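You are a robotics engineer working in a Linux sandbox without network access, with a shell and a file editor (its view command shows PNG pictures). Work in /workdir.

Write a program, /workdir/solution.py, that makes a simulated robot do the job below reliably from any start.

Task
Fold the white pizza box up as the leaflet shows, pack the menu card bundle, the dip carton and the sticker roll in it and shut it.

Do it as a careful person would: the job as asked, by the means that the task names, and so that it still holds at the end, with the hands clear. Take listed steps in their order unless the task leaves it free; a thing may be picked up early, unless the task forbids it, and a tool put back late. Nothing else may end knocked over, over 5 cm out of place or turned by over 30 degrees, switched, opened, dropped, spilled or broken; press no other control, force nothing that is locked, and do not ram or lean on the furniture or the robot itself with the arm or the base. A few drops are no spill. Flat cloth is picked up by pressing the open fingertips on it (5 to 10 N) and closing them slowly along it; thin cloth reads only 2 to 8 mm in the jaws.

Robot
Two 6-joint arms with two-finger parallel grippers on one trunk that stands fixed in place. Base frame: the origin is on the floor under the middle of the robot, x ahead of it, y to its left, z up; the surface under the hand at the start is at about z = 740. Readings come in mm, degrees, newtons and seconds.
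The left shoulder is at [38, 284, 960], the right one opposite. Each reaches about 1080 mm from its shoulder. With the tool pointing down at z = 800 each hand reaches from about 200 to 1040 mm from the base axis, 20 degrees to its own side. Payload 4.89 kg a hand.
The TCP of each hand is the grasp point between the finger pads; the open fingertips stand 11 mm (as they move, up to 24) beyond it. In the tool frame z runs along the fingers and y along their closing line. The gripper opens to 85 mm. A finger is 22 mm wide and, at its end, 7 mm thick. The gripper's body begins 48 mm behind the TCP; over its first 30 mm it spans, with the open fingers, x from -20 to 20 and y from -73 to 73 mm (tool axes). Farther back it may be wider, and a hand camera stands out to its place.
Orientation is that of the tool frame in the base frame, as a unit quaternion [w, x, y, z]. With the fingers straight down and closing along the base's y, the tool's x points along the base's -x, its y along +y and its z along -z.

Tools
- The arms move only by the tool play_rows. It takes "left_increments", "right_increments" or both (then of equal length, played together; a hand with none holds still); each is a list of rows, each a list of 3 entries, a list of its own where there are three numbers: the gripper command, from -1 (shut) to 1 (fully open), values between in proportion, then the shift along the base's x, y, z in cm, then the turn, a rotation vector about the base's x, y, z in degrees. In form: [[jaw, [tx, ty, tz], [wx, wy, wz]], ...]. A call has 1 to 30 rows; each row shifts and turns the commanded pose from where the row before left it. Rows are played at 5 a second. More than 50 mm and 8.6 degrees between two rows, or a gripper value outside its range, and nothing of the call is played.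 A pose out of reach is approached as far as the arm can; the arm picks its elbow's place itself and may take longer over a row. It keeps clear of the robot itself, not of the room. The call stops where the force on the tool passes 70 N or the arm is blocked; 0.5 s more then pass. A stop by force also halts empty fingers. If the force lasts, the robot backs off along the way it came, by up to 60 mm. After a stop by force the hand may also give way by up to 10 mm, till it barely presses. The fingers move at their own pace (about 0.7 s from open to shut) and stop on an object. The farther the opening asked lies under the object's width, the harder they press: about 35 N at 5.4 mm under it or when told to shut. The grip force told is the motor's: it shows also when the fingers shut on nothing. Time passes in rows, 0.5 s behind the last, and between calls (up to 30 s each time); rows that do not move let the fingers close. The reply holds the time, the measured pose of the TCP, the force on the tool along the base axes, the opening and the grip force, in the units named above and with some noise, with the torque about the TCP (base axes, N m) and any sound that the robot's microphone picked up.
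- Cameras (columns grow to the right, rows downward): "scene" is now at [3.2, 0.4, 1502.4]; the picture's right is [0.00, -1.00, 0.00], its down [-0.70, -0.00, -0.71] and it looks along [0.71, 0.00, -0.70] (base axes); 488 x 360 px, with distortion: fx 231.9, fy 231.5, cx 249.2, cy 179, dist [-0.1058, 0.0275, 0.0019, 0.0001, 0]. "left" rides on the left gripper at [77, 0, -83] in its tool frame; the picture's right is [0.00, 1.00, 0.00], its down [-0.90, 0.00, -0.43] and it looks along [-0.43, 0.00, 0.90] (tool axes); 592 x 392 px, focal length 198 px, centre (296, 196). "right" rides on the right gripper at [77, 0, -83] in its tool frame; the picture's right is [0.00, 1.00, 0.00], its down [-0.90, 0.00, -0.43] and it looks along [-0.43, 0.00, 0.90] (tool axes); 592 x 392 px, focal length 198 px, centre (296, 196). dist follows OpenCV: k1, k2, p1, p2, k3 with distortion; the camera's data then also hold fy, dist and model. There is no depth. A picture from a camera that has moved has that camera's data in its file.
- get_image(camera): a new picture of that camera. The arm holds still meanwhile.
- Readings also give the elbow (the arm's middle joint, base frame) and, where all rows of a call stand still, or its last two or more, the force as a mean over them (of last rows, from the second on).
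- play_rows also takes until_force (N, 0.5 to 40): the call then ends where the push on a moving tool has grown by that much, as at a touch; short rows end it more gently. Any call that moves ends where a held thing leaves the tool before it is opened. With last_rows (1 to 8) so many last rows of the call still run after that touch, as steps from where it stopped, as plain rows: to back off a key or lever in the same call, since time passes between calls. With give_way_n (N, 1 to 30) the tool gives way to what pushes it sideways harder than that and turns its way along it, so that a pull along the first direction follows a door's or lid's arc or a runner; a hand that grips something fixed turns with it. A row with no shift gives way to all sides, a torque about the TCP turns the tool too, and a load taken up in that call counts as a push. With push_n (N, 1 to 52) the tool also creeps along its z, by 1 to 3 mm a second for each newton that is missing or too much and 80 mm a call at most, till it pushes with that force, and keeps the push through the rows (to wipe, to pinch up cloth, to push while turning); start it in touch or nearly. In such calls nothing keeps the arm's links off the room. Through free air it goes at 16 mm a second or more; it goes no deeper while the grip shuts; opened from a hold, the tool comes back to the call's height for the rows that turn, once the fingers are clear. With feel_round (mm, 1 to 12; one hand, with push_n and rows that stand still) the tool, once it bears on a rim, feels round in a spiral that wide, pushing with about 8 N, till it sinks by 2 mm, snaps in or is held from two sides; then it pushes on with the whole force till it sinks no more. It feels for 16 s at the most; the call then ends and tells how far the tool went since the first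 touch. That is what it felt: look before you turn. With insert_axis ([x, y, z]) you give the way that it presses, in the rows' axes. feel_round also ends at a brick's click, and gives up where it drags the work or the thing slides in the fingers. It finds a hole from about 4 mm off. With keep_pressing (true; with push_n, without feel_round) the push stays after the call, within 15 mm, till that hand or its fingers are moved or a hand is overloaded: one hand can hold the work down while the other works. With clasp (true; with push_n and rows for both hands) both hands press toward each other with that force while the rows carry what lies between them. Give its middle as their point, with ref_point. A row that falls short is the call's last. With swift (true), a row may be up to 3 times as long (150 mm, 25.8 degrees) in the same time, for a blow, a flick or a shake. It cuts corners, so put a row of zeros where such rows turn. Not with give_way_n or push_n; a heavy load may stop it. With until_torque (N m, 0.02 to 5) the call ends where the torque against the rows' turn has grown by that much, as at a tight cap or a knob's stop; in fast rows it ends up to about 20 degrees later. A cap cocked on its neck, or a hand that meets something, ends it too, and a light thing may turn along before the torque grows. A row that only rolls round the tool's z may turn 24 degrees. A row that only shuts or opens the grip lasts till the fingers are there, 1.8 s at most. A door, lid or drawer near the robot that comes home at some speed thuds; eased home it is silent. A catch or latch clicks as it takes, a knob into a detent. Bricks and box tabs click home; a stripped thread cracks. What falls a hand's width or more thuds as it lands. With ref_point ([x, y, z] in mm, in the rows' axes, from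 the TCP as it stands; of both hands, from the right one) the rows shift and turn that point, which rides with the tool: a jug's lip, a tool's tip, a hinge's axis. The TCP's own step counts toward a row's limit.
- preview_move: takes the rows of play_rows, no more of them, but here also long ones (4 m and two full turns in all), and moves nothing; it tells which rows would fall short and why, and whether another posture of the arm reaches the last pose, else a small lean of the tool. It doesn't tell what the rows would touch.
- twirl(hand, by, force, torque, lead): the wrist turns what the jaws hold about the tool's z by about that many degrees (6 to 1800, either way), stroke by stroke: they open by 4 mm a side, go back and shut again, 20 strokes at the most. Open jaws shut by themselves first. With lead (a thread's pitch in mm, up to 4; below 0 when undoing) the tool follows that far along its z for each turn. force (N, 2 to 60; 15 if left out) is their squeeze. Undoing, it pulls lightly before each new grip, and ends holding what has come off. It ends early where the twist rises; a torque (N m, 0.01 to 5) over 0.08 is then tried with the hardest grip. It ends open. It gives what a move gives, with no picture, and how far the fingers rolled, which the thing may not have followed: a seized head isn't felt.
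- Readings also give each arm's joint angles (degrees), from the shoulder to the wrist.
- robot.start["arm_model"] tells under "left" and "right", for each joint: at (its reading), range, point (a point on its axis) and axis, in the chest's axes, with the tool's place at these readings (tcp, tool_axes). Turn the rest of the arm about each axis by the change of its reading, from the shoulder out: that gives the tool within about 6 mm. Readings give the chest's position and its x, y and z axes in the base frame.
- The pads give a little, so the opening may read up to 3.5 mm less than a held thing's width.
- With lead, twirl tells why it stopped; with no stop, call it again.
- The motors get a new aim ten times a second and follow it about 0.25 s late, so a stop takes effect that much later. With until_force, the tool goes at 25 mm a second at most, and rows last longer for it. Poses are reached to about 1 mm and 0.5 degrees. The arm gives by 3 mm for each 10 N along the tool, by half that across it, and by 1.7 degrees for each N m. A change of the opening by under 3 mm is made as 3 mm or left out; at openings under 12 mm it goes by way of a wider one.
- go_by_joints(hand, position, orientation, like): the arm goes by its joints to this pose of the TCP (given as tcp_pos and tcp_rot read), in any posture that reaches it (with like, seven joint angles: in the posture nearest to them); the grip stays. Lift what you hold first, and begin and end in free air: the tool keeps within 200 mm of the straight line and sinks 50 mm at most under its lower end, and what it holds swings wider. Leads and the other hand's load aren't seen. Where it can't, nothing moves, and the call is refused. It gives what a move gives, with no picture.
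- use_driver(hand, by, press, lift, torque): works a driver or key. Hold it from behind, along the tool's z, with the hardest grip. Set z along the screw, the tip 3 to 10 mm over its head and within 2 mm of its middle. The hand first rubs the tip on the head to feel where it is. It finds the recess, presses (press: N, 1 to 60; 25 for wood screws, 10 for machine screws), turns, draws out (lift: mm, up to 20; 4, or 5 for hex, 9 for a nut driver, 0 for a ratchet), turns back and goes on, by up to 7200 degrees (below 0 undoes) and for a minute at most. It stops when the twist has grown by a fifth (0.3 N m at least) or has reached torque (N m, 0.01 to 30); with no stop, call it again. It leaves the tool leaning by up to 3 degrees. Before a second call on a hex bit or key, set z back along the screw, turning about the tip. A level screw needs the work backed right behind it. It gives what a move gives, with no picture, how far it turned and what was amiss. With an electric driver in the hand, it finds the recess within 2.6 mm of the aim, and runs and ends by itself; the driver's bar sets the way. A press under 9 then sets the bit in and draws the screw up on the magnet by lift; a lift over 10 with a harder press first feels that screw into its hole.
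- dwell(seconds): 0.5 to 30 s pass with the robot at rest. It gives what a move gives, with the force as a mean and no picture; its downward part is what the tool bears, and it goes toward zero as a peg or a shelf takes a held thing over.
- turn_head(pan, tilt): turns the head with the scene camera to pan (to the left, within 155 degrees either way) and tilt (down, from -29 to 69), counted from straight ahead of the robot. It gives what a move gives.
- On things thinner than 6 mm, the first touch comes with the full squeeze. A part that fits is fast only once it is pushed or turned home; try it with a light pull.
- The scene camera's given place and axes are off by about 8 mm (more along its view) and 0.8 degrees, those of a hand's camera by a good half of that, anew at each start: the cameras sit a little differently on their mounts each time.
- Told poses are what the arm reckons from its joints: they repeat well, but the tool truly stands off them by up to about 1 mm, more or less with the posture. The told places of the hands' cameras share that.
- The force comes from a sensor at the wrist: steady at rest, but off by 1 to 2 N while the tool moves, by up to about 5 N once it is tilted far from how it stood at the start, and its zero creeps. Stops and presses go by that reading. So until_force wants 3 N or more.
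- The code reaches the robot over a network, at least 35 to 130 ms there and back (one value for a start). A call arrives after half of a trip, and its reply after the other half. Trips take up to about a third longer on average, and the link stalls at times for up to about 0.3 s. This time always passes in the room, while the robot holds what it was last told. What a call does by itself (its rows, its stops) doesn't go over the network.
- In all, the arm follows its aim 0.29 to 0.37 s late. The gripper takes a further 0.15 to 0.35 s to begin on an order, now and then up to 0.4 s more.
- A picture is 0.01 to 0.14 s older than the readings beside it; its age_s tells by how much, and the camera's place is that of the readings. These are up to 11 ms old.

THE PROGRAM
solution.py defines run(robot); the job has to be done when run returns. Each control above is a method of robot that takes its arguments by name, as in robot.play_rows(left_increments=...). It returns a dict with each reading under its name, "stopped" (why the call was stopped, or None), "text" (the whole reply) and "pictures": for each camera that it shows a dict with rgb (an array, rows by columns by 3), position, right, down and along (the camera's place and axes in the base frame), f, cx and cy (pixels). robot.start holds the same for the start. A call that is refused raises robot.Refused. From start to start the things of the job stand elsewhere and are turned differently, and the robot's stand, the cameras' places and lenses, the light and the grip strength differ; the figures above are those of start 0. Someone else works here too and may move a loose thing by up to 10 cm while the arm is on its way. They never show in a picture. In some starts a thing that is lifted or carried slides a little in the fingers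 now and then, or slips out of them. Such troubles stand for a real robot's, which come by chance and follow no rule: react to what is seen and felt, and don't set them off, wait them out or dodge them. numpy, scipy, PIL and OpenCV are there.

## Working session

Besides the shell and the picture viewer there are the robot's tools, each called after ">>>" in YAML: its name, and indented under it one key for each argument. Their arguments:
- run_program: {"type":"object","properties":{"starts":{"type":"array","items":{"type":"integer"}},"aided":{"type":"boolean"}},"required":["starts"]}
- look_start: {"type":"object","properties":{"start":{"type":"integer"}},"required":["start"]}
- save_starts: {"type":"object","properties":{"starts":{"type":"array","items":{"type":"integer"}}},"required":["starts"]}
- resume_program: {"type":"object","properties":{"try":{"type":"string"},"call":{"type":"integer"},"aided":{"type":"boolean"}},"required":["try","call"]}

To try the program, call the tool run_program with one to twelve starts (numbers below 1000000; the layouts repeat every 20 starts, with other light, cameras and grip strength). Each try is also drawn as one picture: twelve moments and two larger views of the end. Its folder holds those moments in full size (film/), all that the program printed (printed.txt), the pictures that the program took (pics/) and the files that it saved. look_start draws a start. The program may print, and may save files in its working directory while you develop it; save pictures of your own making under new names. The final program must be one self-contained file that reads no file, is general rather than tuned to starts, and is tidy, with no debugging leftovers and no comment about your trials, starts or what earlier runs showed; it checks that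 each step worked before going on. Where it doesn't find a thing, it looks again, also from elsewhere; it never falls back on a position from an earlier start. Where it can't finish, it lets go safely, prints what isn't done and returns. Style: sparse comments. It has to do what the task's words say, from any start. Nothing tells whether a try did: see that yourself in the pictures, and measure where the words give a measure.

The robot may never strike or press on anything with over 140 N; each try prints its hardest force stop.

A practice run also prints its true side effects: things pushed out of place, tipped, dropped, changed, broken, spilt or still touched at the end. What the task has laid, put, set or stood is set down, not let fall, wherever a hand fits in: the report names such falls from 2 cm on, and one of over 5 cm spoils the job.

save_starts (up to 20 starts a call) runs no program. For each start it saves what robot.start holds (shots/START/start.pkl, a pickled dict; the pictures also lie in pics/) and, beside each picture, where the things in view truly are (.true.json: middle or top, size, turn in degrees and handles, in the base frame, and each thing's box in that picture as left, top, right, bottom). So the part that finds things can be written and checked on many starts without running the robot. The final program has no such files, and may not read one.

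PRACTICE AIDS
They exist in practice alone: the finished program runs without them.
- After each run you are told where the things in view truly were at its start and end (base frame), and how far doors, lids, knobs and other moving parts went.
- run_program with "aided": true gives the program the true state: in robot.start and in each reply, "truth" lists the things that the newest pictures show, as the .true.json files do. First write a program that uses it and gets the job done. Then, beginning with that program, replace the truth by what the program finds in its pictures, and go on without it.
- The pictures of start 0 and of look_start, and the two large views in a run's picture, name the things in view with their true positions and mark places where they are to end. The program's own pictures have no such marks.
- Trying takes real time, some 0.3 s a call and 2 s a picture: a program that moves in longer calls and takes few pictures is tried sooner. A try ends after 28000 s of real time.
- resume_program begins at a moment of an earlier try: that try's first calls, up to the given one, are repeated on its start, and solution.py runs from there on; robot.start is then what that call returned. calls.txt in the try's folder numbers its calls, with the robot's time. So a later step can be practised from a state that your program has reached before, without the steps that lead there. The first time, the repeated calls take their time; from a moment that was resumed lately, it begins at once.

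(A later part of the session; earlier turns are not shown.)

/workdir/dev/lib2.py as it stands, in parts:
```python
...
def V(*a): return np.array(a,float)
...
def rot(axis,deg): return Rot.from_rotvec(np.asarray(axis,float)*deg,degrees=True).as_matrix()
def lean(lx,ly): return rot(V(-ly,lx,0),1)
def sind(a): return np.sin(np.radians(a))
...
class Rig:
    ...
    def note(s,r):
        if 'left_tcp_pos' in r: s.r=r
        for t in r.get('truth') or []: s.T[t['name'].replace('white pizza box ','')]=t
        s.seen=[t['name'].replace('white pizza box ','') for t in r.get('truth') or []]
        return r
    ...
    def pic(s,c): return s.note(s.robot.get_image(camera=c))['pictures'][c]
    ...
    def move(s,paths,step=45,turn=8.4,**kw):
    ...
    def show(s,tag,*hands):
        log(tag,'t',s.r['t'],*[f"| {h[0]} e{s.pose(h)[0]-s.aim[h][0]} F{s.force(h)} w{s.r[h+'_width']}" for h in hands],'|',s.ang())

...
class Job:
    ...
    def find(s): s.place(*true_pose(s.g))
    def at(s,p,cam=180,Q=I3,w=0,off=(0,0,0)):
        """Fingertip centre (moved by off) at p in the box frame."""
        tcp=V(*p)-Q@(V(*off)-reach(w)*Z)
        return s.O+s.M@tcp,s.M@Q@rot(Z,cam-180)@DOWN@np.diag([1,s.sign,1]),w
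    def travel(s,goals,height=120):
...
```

```bash
cd /workdir; cat dev/e4.py dev/e5.py dev/e6.py; ls runs/036_start16 runs/036_start16/pics | head -40; tail -5 runs/036_start16/calls.txt; dev/last 'lbe|rbe|lfe|rfe|ls|rs' | tail -20
```

```text
def run(robot):
    j=Job(robot); g=j.g
    j.travel({j.F:j.at((-150,-60,150),180)})
    for side in (-1,1):
        j.travel({j.L:j.at((-side*45,25,15),180,lean(0,25))})
        j.press(j.L,40)
        g.pic(j.F); j.find()
        j.pry(j.F,(side*86.5,25),side*X,53.5,180)
        j.sweep(j.F,(side*86.5,15),side*X,53.5,180,22,160,-50*Y,hold=6)
        j.travel({j.F:j.at((0,-150,120),180)})
        j.unpress(j.L)
    g.pic(j.F)
    j.travel({j.L:j.at((0,200,15),90,lean(0,15))}); j.press(j.L); g.pic(j.L)
    for side,end in ((1,-1),(1,1),(-1,1),(-1,-1)):
        j.find()
        j.ear(j.F,side,end)
    j.travel({j.F:j.at((0,-150,120),270)})
    j.unpress(j.L)
    j.travel({j.L:j.at((0,50,15),180,lean(0,25))})
    j.press(j.L,35); g.pic(j.L); g.pic(j.F); j.find(); g.show('hold',j.L)
    j.pry(j.F,(0,-148),-Y,53.5,270,top=60)
    def go(*yz):
        g.move({j.F:[j.at((0,y,z),270,I3,0,11*Y) for y,z in yz]}); g.show(f'{yz[-1]}',j.F)
    go((-206,4),(-196,4),(-190,14),(-183,26),(-174,38),(-163,50),(-150,60),(-135,68),(-120,73),(-105,76),(-90,77),(-75,77),(-62,74))
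    go((-90,80),(-120,85),(-160,90))
    j.travel({j.F:j.at((0,-175,70),180,lean(0,-20),30,18*Y)},90); g.pic(j.F); j.find(); g.show('ready')
    def st(*yzt,w=30):
        g.move({j.F:[j.at((0,y,z),180,lean(0,-t),w,(w/2+3)*Y) for y,z,t in yzt]}); g.show(f'{yzt[-1]}',j.F)
    st((-150,72,20),(-130,78,20),(-110,84,20),(-95,86,20))
    st((-82,83,20),(-72,76,20)); st((-65,68,20),(-62,60,20)); st((-61,50,14)); st((-61,40,7)); st((-61,30,0));st((-61,20,0))
    for w in (20,12,0):
        g.move({j.F:[j.at((0,-88,20),180,I3,w)]*4}); g.show(f'w{w}',j.F)
    g.move({j.F:[j.at((0,-88,20),180,I3,30)]*4+[j.at((0,-88,100),180,I3,30)]}); g.pic(j.F); g.show('end',j.F)
def run(robot):
    j=Job(robot); g=j.g; g.width[j.L]=0
    j.find(); g.show('ready',j.L)
    j.travel({j.F:j.at((0,-88,70),270)},80)
    for z in (56,52,49,46,43,40,38):
        g.move({j.F:[j.at((0,-88,z),270)]}); g.show(f'z{z}',j.F)
        if g.force(j.F)[2]>52: break
    log(g.r['text'])
    g.note(robot.dwell(seconds=5)); g.show('held',j.F)
    g.move({j.F:[j.at((0,-88,70),270),j.at((0,-40,70),90+90)]}); g.pic(j.F); g.show('end',j.F)
    g.move({j.F:[j.at((0,-20,20),90)]}); g.pic(j.F)
def run(robot):
    j=Job(robot); g=j.g; g.width[j.L]=0
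    j.travel({j.L:j.at((-100,330,150),180),j.F:j.at((0,-20,150),180)}); g.pic(j.L)
    for side in (-1,1):
        j.travel({j.F:j.at((-side*45,220,15),180,lean(0,-25))})
        j.press(j.F,40); g.pic(j.L); j.find()
        j.pry(j.L,(side*82,220),side*X,44,180)
        j.sweep(j.L,(side*82,230),side*X,44,180,22,176,45*Y,hold=5)
        j.travel({j.L:j.at((0,350,120),180)})
        j.unpress(j.F)
    j.travel({j.F:j.at((0,200,15),180,lean(0,-25))})
    j.press(j.F,40); g.pic(j.L); j.find()
    j.pry(j.L,(0,317.7),Y,44,90)
    j.sweep(j.L,(0,317.7),Y,44,90,22,176,hold=5)
    j.travel({j.L:j.at((0,350,120),90)})
    j.unpress(j.F)
    j.travel({j.F:j.at((0,-20,15),180,lean(0,-25))})
    j.press(j.F,30); g.pic(j.L); j.find(); g.show('ready')
    j.pry(j.L,(0,91.5),Y,227.7,90,top=60,bite=(4,4))
    g.pic(j.L); g.pic('scene'); g.show('end')
runs/036_start16:
calls.txt
film
film.png
log.txt
pics
printed.txt
solution.py

runs/036_start16/pics:
179_left.json
179_left.png
180_scene.json
180_scene.png
184_left.json
184_left.png
200_left.json
200_left.png
210_scene.json
210_scene.png
213_right.json
213_right.png
214_left.json
214_left.png
218_right.json
218_right.png
219_left.json
219_left.png
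229_scene.json
229_scene.png
230_right.json
230_right.png
232_right.json
232_right.png
235_scene.json
235_scene.png
236_right.json
236_right.png
188 346.3 s get_image
189 347.5 s play_rows
190 348.4 s play_rows
191 348.5 s get_image
192 348.6 s get_image
ready t 301.2 | box 660 2 741 2.0 0 iw=91 llw=100 lf=55 rlw=101 wt=88
pinch t 306.4 | l e[-0.3 0.4 0.2] F[ 0.5 -1.1 3.2] w3.1 | box 660 2 741 2.0 0 iw=91 llw=100 lf=57 rlw=101 wt=88
a20 t 307.9 | l e[-0.3 0.1 -0.7] F[-0.3 -3.1 -2.5] w3.1 | box 660 3 741 2.0 0 bw=13 iw=91 llw=100 lid=9 lf=56 rlw=101 wt=88
a40 t 309.5 | l e[-0.7 0.1 -0.3] F[-0.3 -2.9 -3.6] w3.1 | box 660 3 741 2.0 0 bw=31 iw=91 llw=100 lid=11 lf=55 rlw=101 wt=88
a60 t 311.0 | l e[-0.7 1.3 -0.5] F[-2.2 -1.9 -3.1] w3.1 | box 660 3 741 2.0 0 bw=52 iw=91 llw=100 lid=10 lf=55 rlw=101 wt=88
a75 t 312.6 | l e[-0.6 1.6 -0.5] F[-0.4 -1.1 -0.9] w3.1 | box 659 3 741 2.0 0 bw=68 iw=91 llw=100 lid=9 lf=56 rlw=101 wt=88
let t 320.9 | l e[ 0. 1.3 -0. ] F[ 0.5 0. -0.4] w30.0 | box 660 3 741 2.0 0 bw=25 iw=91 llw=100 lid=-1 lf=55 rlw=101 wt=88
hold t 330.6 | r e[ 1.6 0.1 -2.3] F[-0.1 2. 24.2]  659 2 742 2.0 0 fw=90 iw=91 llw=100 lid=-1 lf=55 wt=88
under t 332.4 | l e[0.2 2.1 1.9] F[-1.6 6.5 9.4] w86.3 | box 659 2 742 2.0 0 fw=90 iw=91 llw=100 lid=-1 lf=55 rlw=101 wt=88
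c35,0 t 334.1 | l e[-0.6 1.1 -0.7] F[-0.3 1.8 -0.2] w85.3 | box 659 2 742 2.0 0 fw=90 iw=91 llw=100 lid=2 lf=55 rlw=101 wt=88
c50,0 t 335.7 | l e[ 0. 0.4 -0.2] F[-0.6 1.9 -0.7] w85.3 | box 659 2 742 2.0 0 bw=49 fw=90 iw=91 llw=100 lid=4 lf=55 rlw=101 wt=88
c70,5 t 337.8 | l e[-0.2 0.9 -0.4] F[-0.2 2.4 -0.2] w85.3 | box 659 2 742 2.0 1 bw=68 fw=90 iw=91 llw=100 lid=8 lf=55 rlw=101 wt=88
c85,10 t 339.5 | l e[-0.2 0.7 -0.2] F[-0.4 2.3 0.2] w85.3 | box 659 2 742 2.0 0 bw=85 fw=90 iw=91 llw=100 lid=8 lf=55 rlw=101 wt=88
c90,20 t 340.8 | l e[-0.2 1.4 0.4] F[-0.3 2.9 1.3] w85.3 | box 659 2 742 2.0 0 bw=90 fw=90 iw=91 llw=100 lid=17 rlw=101 wt=88
c90,35 t 342.0 | l e[-0.3 1.1 -0.5] F[-0.4 2.2 1.8] w85.3 | box 659 2 742 2.0 0 bw=90 fw=90 iw=91 llw=100 lid=32 rlw=101 wt=88
c90,50 t 343.1 | l e[ 0.2 1.1 -0.2] F[0.4 2.6 0.8] w85.3 | box 659 2 742 2.0 0 bw=90 fw=90 iw=91 llw=100 lid=48 lf=55 rlw=101 wt=88
free t 346.3 | l e[ 0.2 1. -0.2] F[-0.6 1.7 0.9] w85.3 | box 659 1 741 1.0 0 bw=90 fw=90 iw=91 llw=100 lid=47 lf=55 rlw=101 wt=88
c60 t 347.5 | l e[ 0.3 1.2 -0.6] F[0. 1.7 1.5] w85.3 | box 659 0 741 1.0 0 bw=90 fw=90 iw=91 llw=100 lid=58 lf=55 rlw=101 wt=88
c67 t 348.4 | l e[-0.2 1. -0.3] F[0.7 1.4 1.9] w85.3 | box 659 0 741 1.0 0 bw=90 fw=90 iw=91 llw=100 lid=65 lf=55 rlw=101 wt=88
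end t 348.4 | l e[-0.2 1. -0.3] F[0.7 1.4 1.9] w85.3 | box 659 -1 741 1.0 0 bw=90 fw=90 iw=91 llw=100 lid=65 lf=55 rlw=101 wt=88
```

View /workdir/runs/036_start16/film.png

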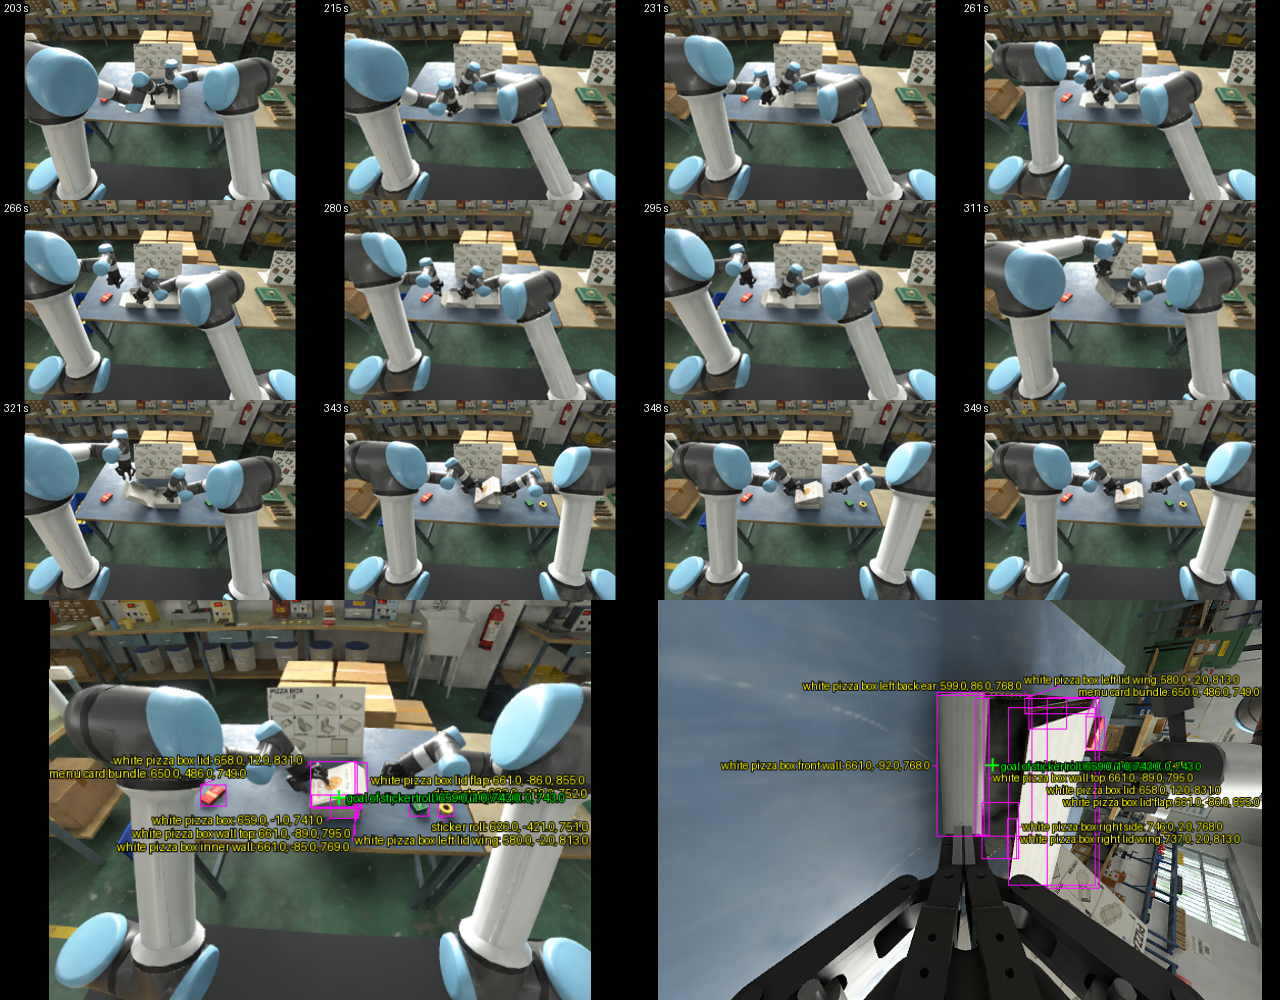

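View /workdir/runs/036_start16/pics/236_right.png

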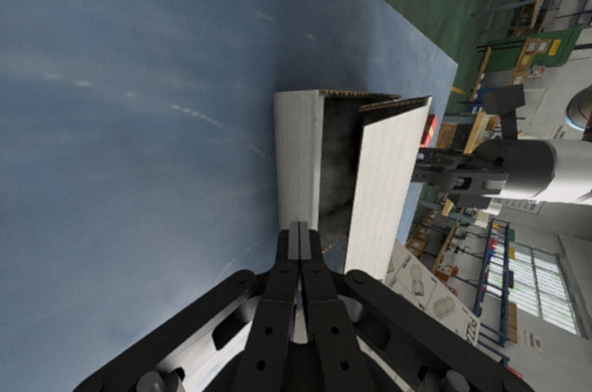

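```bash
cd /workdir; cat > dev/e11.py <<'EOF'
def run(robot):
    j=Job(robot); g=j.g; g.width[j.L]=85; g.width[j.F]=0
    g.pic(j.F); j.find(); h=j.L; H=V(0,91.5,1.5); g.show('start',h)
    def C(b,l,r,ln=30,out=0):
        R=rot(X,b); c=H+R@(53*Y+rot(X,l)@V(0,r,-1.5-out))
        return j.at(c,180,lean(0,ln),85,-49*Y)
    def T(l,f,d,out=0,ln=-40):
        R=rot(X,90+l); c=H+53*Z+R@(173.2*Y+rot(X,f)@V(0,d,-1.5-out))
        return j.at(c,180,lean(0,ln),0,V(0,12.5,5)*0.5+V(0,6.5,0)*0.5)
    g.move({j.F:[T(65,55,26,22)]}); g.show('near',j.F,h)
    for f,o in ((55,6),(70,3),(85,0),(100,0),(110,0)):
        g.move({j.F:[T(65,f,24,o)]},step=8); g.show(f'f{f}',j.F,h)
    g.pic(j.F)
    for l,d in ((70,23),(74,21),(77,19),(80,16)):
        g.move({j.F:[T(l,110,d)],h:[C(90,l+2,78)]},step=8); g.show(f'l{l}',j.F,h)
    g.pic(j.F)
    p,R=g.aim[j.F]; g.move({j.F:[(p+j.M@V(0,-12,4),R,0),j.at((0,-130,100),180,lean(0,-40))]},step=10); g.pic(j.F); g.show('free',h)
    for l in (86,90,93):
        g.move({h:[C(90,l,78)]},step=8); g.show(f'c{l}',h)
    j.travel({j.F:j.at((0,-70,75),180,lean(0,-15))},90)
    g.move({j.F:[j.at((0,-70,50),180,lean(0,-15))]},until_force=15); g.show('home',j.F,h)
    g.move({j.F:[j.at((0,-70,100),180,lean(0,-15)),j.at((0,-150,130),180,lean(0,-15))]}); g.show('F off',h)
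    p,R=g.aim[h]; g.move({h:[(p+j.M@V(0,8,10),R,85),(p+j.M@V(0,40,120),R,85)]}); g.pic(j.F); g.show('L off',h)
    for k in range(2):
        g.note(robot.dwell(seconds=30)); g.pic(j.F); g.show('wait')
    g.pic('scene')
EOF
cat dev/lib2.py dev/e11.py > solution.py
```

```text
(no output)
```

>>> resume_program:
  try: "036_start16"
  call: 192
  aided: true

```text
start 16: the program ran to its end; ended at 434 s after 28 calls; force stops 0; side effects: pizza lid is still touched; picture: runs/037_start16/film.png
truly, at the start (base frame, mm): white pizza box middle [656.0, 1.0, 741.0], turned 2.0 degrees; menu card bundle middle [650.0, 486.0, 749.0], turned 155.0 degrees; white pizza box inside top [656.0, 3.0, 743.0], turned 2.0 degrees; dip carton middle [657.0, -266.0, 752.0], turned 23.0 degrees; sticker roll middle [626.0, -421.0, 751.0], turned 28.0 degrees; white pizza box inner wall middle [663.0, -176.0, 741.0], turned to -0.0 degrees (shut 90.0, open 0.0); white pizza box left lid wing middle [545.0, 232.0, 741.0], turned to 0.0 degrees (shut 90.0, open 0.0); white pizza box left back ear middle [539.0, 115.0, 741.0], turned to 0.0 degrees (shut 90.0, open 0.0); white pizza box lid middle [647.0, 232.0, 741.0], turned to 0.0 degrees (shut 90.0, open 0.0); white pizza box wall top middle [661.0, -147.0, 741.0], turned to -0.0 degrees (shut 90.0, open 0.0); white pizza box back wall middle [652.0, 120.0, 741.0], turned to -0.0 degrees (shut 90.0, open 0.0); white pizza box front wall middle [660.0, -117.0, 741.0], turned to -0.0 degrees (shut 90.0, open 0.0); white pizza box lid flap middle [643.0, 341.0, 741.0], turned to 0.0 degrees (shut 90.0, open 0.0); white pizza box left front ear middle [547.0, -120.0, 741.0], turned to -0.0 degrees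 (shut 90.0, open 0.0); white pizza box right lid wing middle [750.0, 240.0, 741.0], turned to 0.0 degrees (shut 90.0, open 0.0); white pizza box left side middle [543.0, -3.0, 741.0], turned to 0.0 degrees (shut 90.0, open 0.0)
truly, at the end (base frame, mm): white pizza box middle [658.0, 4.0, 741.0], turned 2.0 degrees; menu card bundle middle [650.0, 486.0, 749.0], turned 155.0 degrees; white pizza box inside top [658.0, 5.0, 743.0], turned 2.0 degrees; dip carton middle [633.0, -318.0, 752.0], turned 21.0 degrees; sticker roll middle [626.0, -421.0, 751.0], turned 28.0 degrees; white pizza box lid middle [656.0, 78.0, 864.0], turned to 56.5 degrees (shut 90.0, open 0.0); white pizza box lid flap middle [657.0, 27.0, 960.0], turned to -5.3 degrees (shut 90.0, open 0.0); white pizza box right lid wing middle [735.0, 61.0, 858.0], turned to 100.7 degrees (shut 90.0, open 0.0); white pizza box left lid wing middle [578.0, 56.0, 858.0], turned to 100.2 degrees (shut 90.0, open 0.0); white pizza box wall top middle [661.0, -85.0, 795.0], turned to 88.0 degrees (shut 90.0, open 0.0); white pizza box back wall middle [655.0, 108.0, 765.0], turned to 62.5 degrees (shut 90.0, open 0.0); white pizza box right back ear middle [713.0, 95.0, 768.0], turned to 87.6 degrees (shut 90.0, open 0.0); white pizza box left back ear middle [598.0, 91.0, 768.0], turned to 87.6 degrees (shut 90.0, open 0.0); white pizza box front wall middle [661.0, -88.0, 768.0], turned to 89.5 degrees (shut 90.0, open 0.0); white pizza box inner wall middle [661.0, -81.0, 769.0], turned to 91.3 degrees (shut 90.0, open 0.0); white pizza box right side middle [745.0, 6.0, 768.0], turned to 89.2 degrees (shut 90.0, open 0.0)
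truly, parts that move: white pizza box inner wall turns from 90 (shut) to 0 (open) degrees: -0 at the start, -0 to 91.3 on the way, 91.3 at the end; white pizza box left lid wing turns from 90 (shut) to 0 (open) degrees: 0 at the start, 0 to 100.5 on the way, 100.2 at the end; white pizza box left back ear turns from 90 (shut) to 0 (open) degrees: 0 at the start, 0 to 90 on the way, 87.6 at the end; white pizza box lid turns from 90 (shut) to 0 (open) degrees: 0 at the start, -0.9 to 91 on the way, 56.5 at the end; white pizza box wall top turns from 90 (shut) to 0 (open) degrees: -0 at the start, -0 to 88 on the way, 88 at the end; white pizza box back wall turns from 90 (shut) to 0 (open) degrees: -0 at the start, -0.1 to 90.5 on the way, 62.5 at the end; white pizza box front wall turns from 90 (shut) to 0 (open) degrees: -0 at the start, -0 to 89.5 on the way, 89.5 at the end; white pizza box lid flap turns from 90 (shut) to 0 (open) degrees: 0 at the start, -38.1 to 97.2 on the way, -5.3 at the end
```

```bash
cd /workdir; dev/last 'lbe|rbe|lfe|rfe|ls|rs|iw|wt|fw'
```

```text
/workdir/runs/037_start16
start t 348.6 | l e[0. 0. 0.] F[0.4 1.2 1.4] w85.3 | box 659 -1 741 1.0 0 bw=90 llw=100 lid=65 lf=55 rlw=101
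near t 349.9 | r e[-0.4 0. -0.2] F[-0.2 -0.2 0.8] w0.0 | l e[-0.1 -0.1 -0.1] F[0.1 1.1 1.4] w85.3 | box 659 -1 741 1.0 0 bw=90 llw=100 lid=65 lf=55 rlw=101
f55 t 351.2 | r e[-0.6 0.3 -0. ] F[-0.3 -0.4 1.2] w0.0 | l e[-0.1 -0.1 -0.1] F[-0.5 1.1 1.2] w85.3 | box 659 -1 741 1.0 0 bw=90 llw=100 lid=65 lf=55 rlw=101
f70 t 352.4 | r e[-0.7 -0.6 0. ] F[-0.4 -0.9 1.3] w0.0 | l e[-0.1 -0.1 -0.5] F[-0.5 1.6 0.4] w85.3 | box 659 -1 741 2.0 0 bw=90 llw=100 lid=66 lf=63 rlw=101
f85 t 353.5 | r e[-1. -0.6 0.3] F[-0.2 -1.8 1.6] w0.0 | l e[-0.1 0. -0.2] F[-0.2 1.5 0.4] w85.3 | box 658 5 741 2.0 0 bw=90 llw=100 lid=68 lf=67 rlw=101
f100 t 354.5 | r e[-0.4 -0.2 0.1] F[-1.4 -1.7 1.7] w0.0 | l e[ 0. 0. -0.2] F[-0.1 1.8 0.4] w85.3 | box 658 10 741 2.0 0 bw=90 llw=100 lid=69 lf=68 rlw=101
f110 t 355.4 | r e[-0.2 -0.9 0. ] F[-0.6 -2.9 1.3] w0.0 | l e[-0.1 0.4 -0.1] F[-0.4 3.3 1. ] w85.3 | box 658 11 741 2.0 0 bw=89 llw=100 lid=70 lf=74 rlw=101
l70 t 356.7 | r e[ 0.1 -1. 0.2] F[ 0. -4. 1.4] w0.0 | l e[0.8 0.9 1.5] F[-0.7 6.1 3.7] w85.7 | box 659 6 741 2.0 0 bw=90 llw=100 lid=72 lf=85 rlw=101
l74 t 357.9 | r e[-0.1 -1. 1.2] F[-0.5 -3.4 4.5] w0.0 | l e[0.6 1.8 2.5] F[0.1 6.6 6.8] w85.7 | box 659 6 741 2.0 0 bw=90 llw=100 lid=75 lf=86 rlw=101
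l77 t 358.8 | r e[-0.2 -1.9 2. ] F[ 0.7 -5. 6.5] w0.0 | l e[0.8 2.5 6. ] F[-5.1 11.5 14.8] w85.7 | box 659 5 741 2.0 0 bw=90 llw=100 lid=75 lf=86 rlw=101
l80 t 359.8 | r e[ 0.1 -2.3 3.1] F[-0.8 -5.9 6.9] w0.0 | l e[0.8 3.3 9.8] F[-4.5 11.8 23.2] w85.7 | box 659 5 741 2.0 0 bw=90 llw=100 lid=75 lf=86 rlw=101
free t 362.0 | l e[ 0.2 -0.2 0.2] F[-0.8 1.1 0.6] w85.3 | box 658 1 741 2.0 0 bw=90 llw=100 lid=83 lf=55 rlw=101
c86 t 363.1 | l e[ 0.1 -0.2 1.5] F[-1.4 1.6 5. ] w85.7 | box 658 1 741 2.0 0 bw=90 llw=100 lid=86 lf=45 rlw=101
c90 t 364.0 | l e[0.2 0.3 4.8] F[-2.9 1.9 11.6] w85.7 | box 658 1 741 2.0 0 bw=90 llw=100 lid=87 lf=33 rlw=101
c93 t 365.0 | l e[0.4 0.2 7.8] F[-5.4 4.5 18. ] w86.1 | box 658 1 741 2.0 0 bw=90 llw=100 lid=88 lf=25 rlw=101
home t 368.3 | r e[-0.3 0.1 5. ] F[-2.5 -0.8 10.9] w0.0 | l e[0.8 0.8 4.9] F[-2.8 3.3 10.8] w85.7 | box 658 1 741 2.0 0 bw=89 llw=100 lid=91 lf=-38 rlw=101
F off t 369.8 | l e[0.8 1. 5.3] F[-3.5 4.1 12.5] w85.7 | box 658 1 741 2.0 0 bw=89 llw=100 lid=91 lf=-21 rlw=101
L off t 372.3 | l e[-0.2 -0.8 -0.2] F[ 0. 1.2 -0.2] w85.3 | box 658 4 742 2.0 0 bw=62 llw=100 lid=56 lf=-5 rlw=101
wait t 403.0 | box 658 4 741 2.0 0 bw=62 llw=100 lid=56 lf=-5 rlw=101
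wait t 433.6 | box 658 4 742 2.0 0 bw=62 llw=100 lid=56 lf=-5 rlw=101
```

```bash
cd /workdir; python - <<'EOF'
s=open('dev/e11.py').read()
s=s.replace("    g.move({j.F:[T(65,55,26,22)]})","    def K(l): return C(90,l,(91.5+79.2-89)/sind(l))\n    g.move({j.F:[T(65,55,26,22)],h:[K(67)]})")
s=s.replace("C(90,l+2,78)","K(l+1)").replace("C(90,l,78)","K(l)").replace("(110,0)","(112,0)").replace("T(l,110,d)","T(l,112,d)")
open('dev/e11.py','w').write(s)
EOF
cat dev/lib2.py dev/e11.py > solution.py
```

```text
(no output)
```

>>> resume_program:
  try: "036_start16"
  call: 192
  aided: true

```text
start 16: the program ran to its end; ended at 434 s after 28 calls; force stops 0; side effects: none; picture: runs/038_start16/film.png
truly, at the start (base frame, mm): white pizza box middle [656.0, 1.0, 741.0], turned 2.0 degrees; menu card bundle middle [650.0, 486.0, 749.0], turned 155.0 degrees; white pizza box inside top [656.0, 3.0, 743.0], turned 2.0 degrees; dip carton middle [657.0, -266.0, 752.0], turned 23.0 degrees; sticker roll middle [626.0, -421.0, 751.0], turned 28.0 degrees; white pizza box inner wall middle [663.0, -176.0, 741.0], turned to -0.0 degrees (shut 90.0, open 0.0); white pizza box left lid wing middle [545.0, 232.0, 741.0], turned to 0.0 degrees (shut 90.0, open 0.0); white pizza box left back ear middle [539.0, 115.0, 741.0], turned to 0.0 degrees (shut 90.0, open 0.0); white pizza box lid middle [647.0, 232.0, 741.0], turned to 0.0 degrees (shut 90.0, open 0.0); white pizza box wall top middle [661.0, -147.0, 741.0], turned to -0.0 degrees (shut 90.0, open 0.0); white pizza box back wall middle [652.0, 120.0, 741.0], turned to -0.0 degrees (shut 90.0, open 0.0); white pizza box front wall middle [660.0, -117.0, 741.0], turned to -0.0 degrees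 (shut 90.0, open 0.0); white pizza box lid flap middle [643.0, 341.0, 741.0], turned to 0.0 degrees (shut 90.0, open 0.0); white pizza box left front ear middle [547.0, -120.0, 741.0], turned to -0.0 degrees (shut 90.0, open 0.0); white pizza box right lid wing middle [750.0, 240.0, 741.0], turned to 0.0 degrees (shut 90.0, open 0.0); white pizza box left side middle [543.0, -3.0, 741.0], turned to 0.0 degrees (shut 90.0, open 0.0)
truly, at the end (base frame, mm): white pizza box middle [658.0, -3.0, 742.0], turned 2.0 degrees; menu card bundle middle [650.0, 486.0, 749.0], turned 155.0 degrees; dip carton middle [633.0, -318.0, 752.0], turned 21.0 degrees; sticker roll middle [626.0, -421.0, 751.0], turned 28.0 degrees; white pizza box wall top middle [660.0, -91.0, 795.0], turned to 88.0 degrees (shut 90.0, open 0.0); white pizza box back wall middle [655.0, 90.0, 768.0], turned to 87.8 degrees (shut 90.0, open 0.0); white pizza box front wall middle [660.0, -95.0, 768.0], turned to 89.5 degrees (shut 90.0, open 0.0); white pizza box lid middle [658.0, 4.0, 791.0], turned to 94.4 degrees (shut 90.0, open 0.0); white pizza box left back ear middle [598.0, 84.0, 768.0], turned to 89.5 degrees (shut 90.0, open 0.0); white pizza box inner wall middle [660.0, -87.0, 769.0], turned to 91.3 degrees (shut 90.0, open 0.0); white pizza box lid flap middle [660.0, -83.0, 766.0], turned to 85.4 degrees (shut 90.0, open 0.0); white pizza box left lid wing middle [579.0, -1.0, 771.0], turned to 99.7 degrees (shut 90.0, open 0.0); white pizza box right side middle [744.0, 0.0, 768.0], turned to 89.6 degrees (shut 90.0, open 0.0); white pizza box left side middle [571.0, -5.0, 768.0], turned to 89.6 degrees (shut 90.0, open 0.0); leaflet middle [1006.0, 95.0, 873.0], turned -87.0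 degrees
truly, parts that move: white pizza box inner wall turns from 90 (shut) to 0 (open) degrees: -0 at the start, -0 to 91.3 on the way, 91.3 at the end; white pizza box left lid wing turns from 90 (shut) to 0 (open) degrees: 0 at the start, 0 to 100.3 on the way, 99.7 at the end; white pizza box left back ear turns from 90 (shut) to 0 (open) degrees: 0 at the start, 0 to 90 on the way, 89.5 at the end; white pizza box lid turns from 90 (shut) to 0 (open) degrees: 0 at the start, 0 to 94.4 on the way, 94.4 at the end; white pizza box wall top turns from 90 (shut) to 0 (open) degrees: -0 at the start, -0 to 88 on the way, 88 at the end; white pizza box back wall turns from 90 (shut) to 0 (open) degrees: -0 at the start, -0 to 90.5 on the way, 87.8 at the end; white pizza box front wall turns from 90 (shut) to 0 (open) degrees: -0 at the start, -0 to 89.5 on the way, 89.5 at the end; white pizza box lid flap turns from 90 (shut) to 0 (open) degrees: 0 at the start, 0 to 106.6 on the way, 85.4 at the end
```

```bash
cd /workdir; dev/last 'lbe|rbe|lfe|rfe|ls|rs|iw|wt|fw|llw|rlw'
```

```text
/workdir/runs/038_start16
start t 348.6 | l e[0. 0. 0.] F[0.4 1.2 1.4] w85.3 | box 659 -1 741 1.0 0 bw=90 lid=65 lf=55
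near t 350.8 | r e[-0.3 0. -0.4] F[ 0.2 -0.7 0.6] w0.0 | l e[ 0. -0.8 -0.1] F[-0.2 1.7 0.5] w85.3 | box 660 -18 741 2.0 0 bw=90 lid=61 lf=55
f55 t 352.1 | r e[-0.3 -0.1 -0.1] F[-0.4 -1.9 1.5] w0.0 | l e[ 0. -0.8 -0.1] F[-0.6 2.1 0.3] w85.3 | box 659 -12 741 2.0 0 bw=90 lid=64 lf=69
f70 t 353.3 | r e[-0.8 -0.2 -0.5] F[-0.3 -1.1 1.6] w0.0 | l e[ 0. -1. -0.2] F[-0.2 1.1 -0.5] w85.3 | box 659 -3 741 2.0 0 bw=90 lid=66 lf=65
f85 t 354.4 | r e[-0.8 -0.8 0.2] F[-0.8 -3.1 2.6] w0.0 | l e[ 0. -0.4 -0.3] F[-0.4 3.5 -1. ] w85.3 | box 659 -3 741 2.0 0 bw=90 lid=67 lf=83
f100 t 355.4 | r e[-0.9 -1.8 0.4] F[-0.8 -4.1 2.7] w0.0 | l e[-0.1 -0. -0.3] F[-0.3 4.8 -1.1] w85.3 | box 659 -3 741 2.0 0 bw=89 lid=68 lf=96
f112 t 356.4 | r e[-0.7 -1.9 0.2] F[-0.1 -6. 2.2] w0.0 | l e[ 0. 0.6 -0.5] F[-0.6 6.4 -1.4] w85.3 | box 659 -3 741 2.0 0 bw=88 lid=69 lf=107
l70 t 357.6 | r e[-0.8 -1.6 0.7] F[-0.6 -5. 2.9] w0.0 | l e[0.2 1.2 1.3] F[0.7 6.9 3.2] w85.3 | box 659 -2 741 2.0 0 bw=88 lid=74 lf=104
l74 t 358.8 | r e[-0.8 -1.9 -0.1] F[-1.2 -4.5 1.7] w0.0 | l e[0.4 1.2 1.1] F[0.3 6.8 3.3] w85.3 | box 659 -3 741 2.0 0 bw=87 lid=78 lf=100
l77 t 359.7 | r e[-1.1 -1.9 -0.4] F[-0.4 -5.1 1.7] w0.0 | l e[0.1 1.1 1.8] F[-0.1 7.1 4.2] w85.7 | box 659 -3 741 2.0 0 bw=87 lid=81 lf=99
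l80 t 360.7 | r e[-1.4 -1.8 -0.5] F[ 0.2 -5.4 0.3] w0.0 | l e[0.6 0.7 3.1] F[-0.4 7.2 6.7] w85.7 | box 659 -3 741 2.0 0 bw=87 lid=83 lf=98
free t 362.9 | l e[ 0. -1.2 0.5] F[0.5 2.2 3. ] w85.3 | box 658 -5 741 2.0 0 bw=87 lid=84 lf=92
c86 t 364.0 | l e[ 0.1 -1.3 0.6] F[0.1 0.4 2.1] w85.3 | box 658 -5 741 2.0 0 bw=87 lid=89 lf=90
c90 t 364.9 | l e[ 0.2 -1.2 1.2] F[0. 0.6 3.3] w85.7 | box 658 -5 741 2.0 0 bw=88 lid=92 lf=87
c93 t 365.9 | l e[ 0. -0.9 2.2] F[-0.8 1. 6.8] w85.7 | box 658 -5 741 2.0 0 bw=88 lid=94 lf=85
home t 369.2 | r e[-0.6 -0.4 -0.1] F[ 0.7 -1.4 1.3] w0.0 | l e[ 0.1 -0.9 2.1] F[-0.8 0.6 6.8] w85.7 | box 658 -5 741 2.0 0 bw=88 lid=94 lf=85
F off t 370.8 | l e[ 0.1 -0.9 2.1] F[-1. 1.1 6.9] w85.7 | box 658 -5 741 2.0 0 bw=88 lid=94 lf=85
L off t 372.4 | l e[ 0.1 -0.9 -0.4] F[ 0. 1.3 -0.5] w85.3 | box 658 -3 742 2.0 0 bw=88 lid=94 lf=85
wait t 403.1 | box 658 -3 742 2.0 0 bw=88 lid=94 lf=85
wait t 433.7 | box 658 -3 742 2.0 0 bw=88 lid=94 lf=85
```

```bash
cd /workdir
for r in 021 022 023 024 025; do echo "== $r"; sed -n '/^def run/,$p' runs/${r}_start16/solution.py | tail -16 | cut -c1-220; head -1 runs/${r}_start16/calls.txt; cat runs/${r}_start16/log.txt | cut -c1-200 | sed -e 's/  */ /g' -E -e 's/ (lbe|rbe|lfe|rfe|ls|rs)=[-0-9]+//g' | tail -14; done 2>&1 | tail -120
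```

```text
        g.move({j.F:[j.at((0,y,z),180,lean(0,-t),w,(w/2+3)*Y) for y,z,t in yzt]}); g.show(f'{yzt[-1]}',j.F)
    st((-130,75,20),(-110,76,20),(-95,78,20))
    st((-82,78,20),(-72,74,20)); st((-65,68,20),(-62,60,20)); st((-61,50,14)); st((-61,40,7)); st((-61,30,0))
    for w in (20,0):
        g.move({j.F:[j.at((0,-88,28),180,I3,w)]*4}); g.show(f'w{w}',j.F)
    for z in (24,20,15,10):
        g.move({j.F:[j.at((0,-88,z),180,I3,0)]}); g.show(f'z{z}',j.F)
    g.move({j.F:[j.at((0,-88,10),180,I3,20)]*4}); g.show('open',j.F)
    g.move({j.F:[j.at((0,-88,100),180,I3,30)]}); g.pic(j.F); g.show('end',j.F)
1 2.5 s play_rows
(-72, 74, 20) t 160.1 | r e[-0.2 -0.6 0. ] F[-0.3 -0.3 0.2] w30.4 | box 658 4 741 1.0 0 fw=52 iw=72 wt=29
(-62, 60, 20) t 161.3 | r e[ 0.1 -2.4 4.4] F[-0.9 -6.5 10.7] w32.3 | box 658 4 741 1.0 0 fw=60 iw=84 wt=37
(-61, 50, 14) t 162.9 | r e[ 1. -1.2 3.2] F[ 0.2 -2.7 6.3] w34.4 | box 658 4 741 1.0 0 fw=70 iw=83 wt=37
(-61, 40, 7) t 164.9 | r e[ 1.1 0.7 10.2] F[-0.7 -0.3 21.6] w35.9 | box 658 4 741 1.0 0 fw=70 iw=83 wt=36
(-61, 30, 0) t 166.9 | r e[1.3 1.9 4.6] F[1.5 4.4 7.2] w68.0 | box 658 4 741 1.0 0 fw=69 iw=88 wt=32
w20 t 169.1 | r e[0.8 2. 3.8] F[3. 5.6 8.1] w80.4 | box 658 4 741 1.0 0 fw=68 iw=88 wt=32
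w0 t 175.4 | r e[0.8 1.5 3.6] F[3. 4.3 7.4] w81.3 | box 658 4 741 1.0 0 fw=68 iw=88 wt=32
z24 t 177.1 | r e[0.8 1.7 3.1] F[1. 3.1 6.9] w86.3 | box 658 4 741 1.0 0 fw=67 iw=88 wt=32
z20 t 178.1 | r e[0.8 1.5 6.8] F[-1.7 2.1 15.5] w86.7 | box 658 4 741 1.0 0 fw=67 iw=88 wt=32
z15 t 179.0 | r e[1. 0.1 9.3] F[-1.1 -0.9 19. ] w87.1 | box 658 4 741 1.0 0 fw=67 iw=84 wt=36
z10 t 180.0 | r e[ 1.3 -1.5 11.9] F[-3. -8.5 26.6] w87.1 | box 658 4 741 1.0 0 fw=66 iw=80 wt=40
open t 187.4 | r e[ 2. -1.5 12. ] F[ 0.3 -5.7 26.4] w87.6 | box 658 4 741 1.0 0 fw=66 iw=79 wt=41
STOP stopped in row 2 (right hand): the held thing left the tool; the commanded pose is now the measured one
end t 189.8 | r e[-0.2 -0.1 -0.5] F[ 0.8 -0.4 -0.3] w30.4 | box 658 4 741 1.0 0 fw=52 iw=72 wt=29
== 022
def run(robot):
    j=Job(robot); g=j.g; g.width[j.F]=30
    j.find(); g.show('ready')
    for w in (20,0):
        g.move({j.F:[j.at((0,-88,30),180,I3,w)]*4}); g.show(f'w{w}',j.F)
    for z in (26,22,17,12,8):
        g.move({j.F:[j.at((0,-88,z),180,I3,0)]}); g.show(f'z{z}',j.F)
    g.move({j.F:[j.at((0,-88,10),180,I3,20)]*4}); g.show('open',j.F)
    g.move({j.F:[j.at((0,-88,100),180,I3,30)]}); g.pic(j.F); g.show('end',j.F)
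1 2.5 s play_rows
ready t 141.6 | box 658 5 741 1.0 0 fw=90 iw=110 wt=18
w20 t 143.1 | r e[1.3 5.3 6.7] F[-0.1 11.8 31.8] w23.5 | box 658 5 741 1.0 0 fw=89 iw=112 wt=28
w0 t 145.8 | r e[ 1.3 1.5 -0.7] F[ 3.1 4.6 17. ] w15.5 | box 658 5 741 1.0 0 fw=90 iw=116 wt=48
z26 t 147.4 | r e[ 1.4 -0.9 0. ] F[ 2. -1.3 19.2] w9.2 | box 658 5 741 1.0 0 fw=90 iw=120 wt=59
z22 t 148.4 | r e[ 1.4 -0.9 3.7] F[-0.5 -3.9 27.1] w9.2 | box 658 5 741 1.0 0 fw=90 iw=120 wt=60
z17 t 149.3 | r e[ 1.2 -1. 4.1] F[ 0.6 -4.3 27.9] w9.2 | box 658 5 741 1.0 0 fw=90 iw=119 wt=60
z12 t 150.3 | r e[ 1.3 -0.9 3.6] F[ 0.4 -4.2 28.5] w9.2 | box 658 5 741 1.0 0 fw=90 iw=119 wt=61
z8 t 151.2 | r e[ 1.5 -1.1 4. ] F[-1.1 -4.4 27.8] w9.2 | box 658 5 741 1.0 0 fw=90 iw=118 wt=61
open t 152.8 | r e[-1.1 -0.7 -8. ] F[-0.4 -0.6 5. ] w20.4 | box 658 5 741 1.0 0 fw=90 iw=117 wt=56
end t 154.6 | r e[-0.7 -1.3 -9.5] F[ 0.1 -0.2 0.2] w30.4 | box 658 5 741 1.0 0 fw=52 iw=70 wt=32
== 023
def run(robot):
    j=Job(robot); g=j.g; g.width[j.F]=0; g.width[j.L]=0
    j.find(); g.show('ready')
    g.move({j.F:[j.at((0,-88,26),180,lean(0,7),0)]*2}); g.show('tilt',j.F)
    for z in (20,14,8):
        g.move({j.F:[j.at((0,-88,z),180,lean(0,7),0)]}); g.show(f'z{z}',j.F)
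    g.move({j.F:[j.at((0,-88,12),180,I3,16)]*4+[j.at((x,-88,12),180,I3,16) for x in (15,30,45)]+[j.at((45,-88,12),180,I3,11)]*4}); g.show('moved',j.F)
    j.unpress(j.L); g.show('free',j.F)
    j.travel({j.L:j.at((-55,-88,70),180,lean(-30,15),0,11*X)},80)
    for z in (60,57,54,51,48,45,42):
        g.move({j.L:[j.at((-55,-88,z),180,lean(-30,15),0,-11*X)]}); g.show(f'z{z}',j.L)
    g.move({j.L:[j.at((-55,-88,80),180,lean(-30,15),0,-11*X),j.at((-55,60,120),180,lean(-30,15),0,-11*X)]}); g.show('off',j.F)
    g.move({j.F:[j.at((45,-88,12),180,I3,30)]*4+[j.at((45,-88,100),180,I3,30)]}); g.pic(j.F); g.show('end',j.F)
1 2.5 s play_rows
z20 t 155.6 | r e[ 0.4 -2.3 0.2] F[ 0.7 -11.6 3. ] w12.0 | box 658 4 741 1.0 0 fw=90 iw=120 wt=60
z14 t 156.6 | r e[ 0.4 -2.2 6. ] F[ -2.2 -12.2 14.5] w12.4 | box 658 4 741 1.0 0 fw=90 iw=120 wt=60
z8 t 157.5 | r e[ 0.7 -2.4 10.4] F[ -4.5 -13.1 25.3] w12.8 | box 658 5 741 1.0 0 fw=90 iw=119 wt=60
moved t 161.3 | r e[-0.7 0.6 -0.8] F[ 0. -0.3 -0.2] w12.4 | box 658 4 741 1.0 0 fw=90 iw=121 wt=54
free t 162.2 | r e[-0.1 0.5 -0.9] F[0. 0.1 0.5] w12.4 | box 658 4 741 1.0 0 fw=90 iw=120 wt=55
z60 t 165.7 | l e[0.3 0.1 0.6] F[-0.1 1.1 -0.3] w0.0 | box 658 4 741 1.0 0 fw=90 iw=120 wt=56
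z57 t 166.7 | l e[ 0.2 -0.3 1.7] F[-0.3 1.4 2.8] w0.0 | box 658 4 742 1.0 0 fw=90 iw=120 wt=56
z54 t 167.6 | l e[ 0.1 -0.3 4.5] F[-1. 1.9 6.9] w0.0 | box 658 4 742 1.0 0 fw=90 iw=120 wt=56
z51 t 168.6 | l e[ 0.1 -0.3 7.3] F[-1.7 2.8 12.8] w0.0 | box 658 4 742 1.0 0 fw=90 iw=119 wt=56
z48 t 169.5 | l e[ 0.1 -0.3 9.9] F[-2.6 3.6 17.8] w0.0 | box 658 4 742 2.0 0 fw=90 iw=114 wt=62
z45 t 170.5 | l e[ 0.1 -0.4 11.9] F[-2.9 4.2 22.1] w0.0 | box 658 4 742 2.0 0 fw=90 iw=107 wt=70
z42 t 171.4 | l e[-0. -0.5 14.8] F[-4.1 5. 28.1] w0.0 | box 658 4 742 2.0 0 fw=90 iw=107 wt=70
off t 173.2 | r e[-0.3 0.6 -1. ] F[-0.2 -0.7 0.7] w11.5 | box 658 5 742 2.0 0 fw=90 iw=111 wt=66
end t 177.5 | r e[-0.8 0.7 -0.2] F[ 0.1 -0.2 -0.7] w30.9 | box 661 -9 802 2.0 13 bw=2 fw=88 iw=99 lid=2 wt=50
== 024
def run(robot):
    j=Job(robot); g=j.g; g.width[j.F]=11; g.width[j.L]=0
    j.find(); g.show('ready',j.L)
    g.move({j.F:[(*g.aim[j.F],0)]*4}); g.show('shut',j.F,j.L)
    p,R=g.aim[j.L]
    for z in (2,4):
        g.move({j.L:[(p-z*Z,R,0)]}); g.show(f'z{z}',j.L)
    g.move({j.L:[j.at((-55,-88,80),180,lean(-30,15),0,-11*X),j.at((-55,60,120),180,lean(-30,15),0,-11*X)]}); g.show('off',j.F)
    g.move({j.F:[(*g.aim[j.F],25)]*8}); g.show('open',j.F)
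    g.move({j.F:[j.at((45,-88,100),180,I3,25)]}); g.pic(j.F); g.show('end',j.F)
1 2.5 s play_rows
ready t 170.5 | l e[0. 0. 0.] F[-2.9 4.2 22.1] w0.0 | box 658 4 742 2.0 0 fw=90 iw=107 wt=70
shut t 172.4 | r e[ 0. -0.2 -0.1] F[ 2.4 -3.1 0.1] w9.7 | l e[ 0. 0.5 -0.3] F[-2.9 5.6 22.1] w0.0 | box 657 5 742 2.0 0 fw=90 iw=108 wt=73
z2 t 173.4 | l e[0. 0.3 1.6] F[-4.3 6.8 24.9] w0.0 | box 657 5 742 2.0 0 fw=90 iw=107 wt=73
z4 t 174.3 | l e[0.2 0.4 3.3] F[-4.2 5.5 28.1] w0.0 | box 657 5 742 2.0 0 fw=90 iw=106 wt=74
off t 176.1 | r e[-0.2 1.1 0. ] F[ 0.6 -0.6 0.2] w9.7 | box 658 6 742 2.0 0 fw=90 iw=106 wt=74
open t 179.8 | r e[-1.4 0.5 -0.2] F[ 0.6 -0.2 0.1] w25.6 | box 658 6 742 2.0 0 fw=90 iw=108 wt=71
end t 180.9 | r e[-1.1 0.7 0.2] F[ 0.3 -0.6 -0.9] w25.6 | box 658 6 742 2.0 0 fw=90 iw=108 wt=71
== 025
def run(robot):
    j=Job(robot); g=j.g; g.width[j.L]=0
    j.find(); g.show('ready',j.L)
    j.travel({j.F:j.at((0,-88,70),270)},80)
    for z in (56,52,49,46,43,40,38):
        g.move({j.F:[j.at((0,-88,z),270)]}); g.show(f'z{z}',j.F)
        if g.force(j.F)[2]>52: break
    log(g.r['text'])
    g.note(robot.dwell(seconds=5)); g.show('held',j.F)
    g.move({j.F:[j.at((0,-88,70),270),j.at((0,-40,70),90+90)]}); g.pic(j.F); g.show('end',j.F)
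    g.move({j.F:[j.at((0,-20,20),90)]}); g.pic(j.F)
1 2.5 s play_rows
right_tcp_pos: [659.9, -81.3, 818.9]
right_tcp_rot: [-0.003, 0.717, -0.697, 0.003]
right_force: [-8.1, -1.8, 36.6]
right_wrist_torque: [-0.02, 0.33, 0.01]
right_width: 0.0
right_finger_force: 11.3
right_joint angles: [18.3, 38.0, 0.0, 88.9, 127.3, 90.2, -73.4]
right_elbow: [306.1, -331.0, 1295.0]
right joints allow a turn about the tool's z of: [240.0, -100.0]
chest position: [-0.8, 0.1, 960.1]
chest axes: [[1.0, 0.0, 0.001], [0.0, 1.0, -0.0001], [-0.001, 0.0001, 1.0]]
head pan, tilt: [3.7, 49.2]
held t 196.4 | r e[ 0.1 1.2 16.3] F[-7.8 -1.1 36.7] w0.0 | box 658 6 741 2.0 0 fw=90 iw=91 wt=90
end t 199.6 | r e[ 0.1 0.3 -0.3] F[ 0.2 -0.2 0.4] w0.0 | box 658 6 742 2.0 0 fw=90 iw=91 wt=88
```

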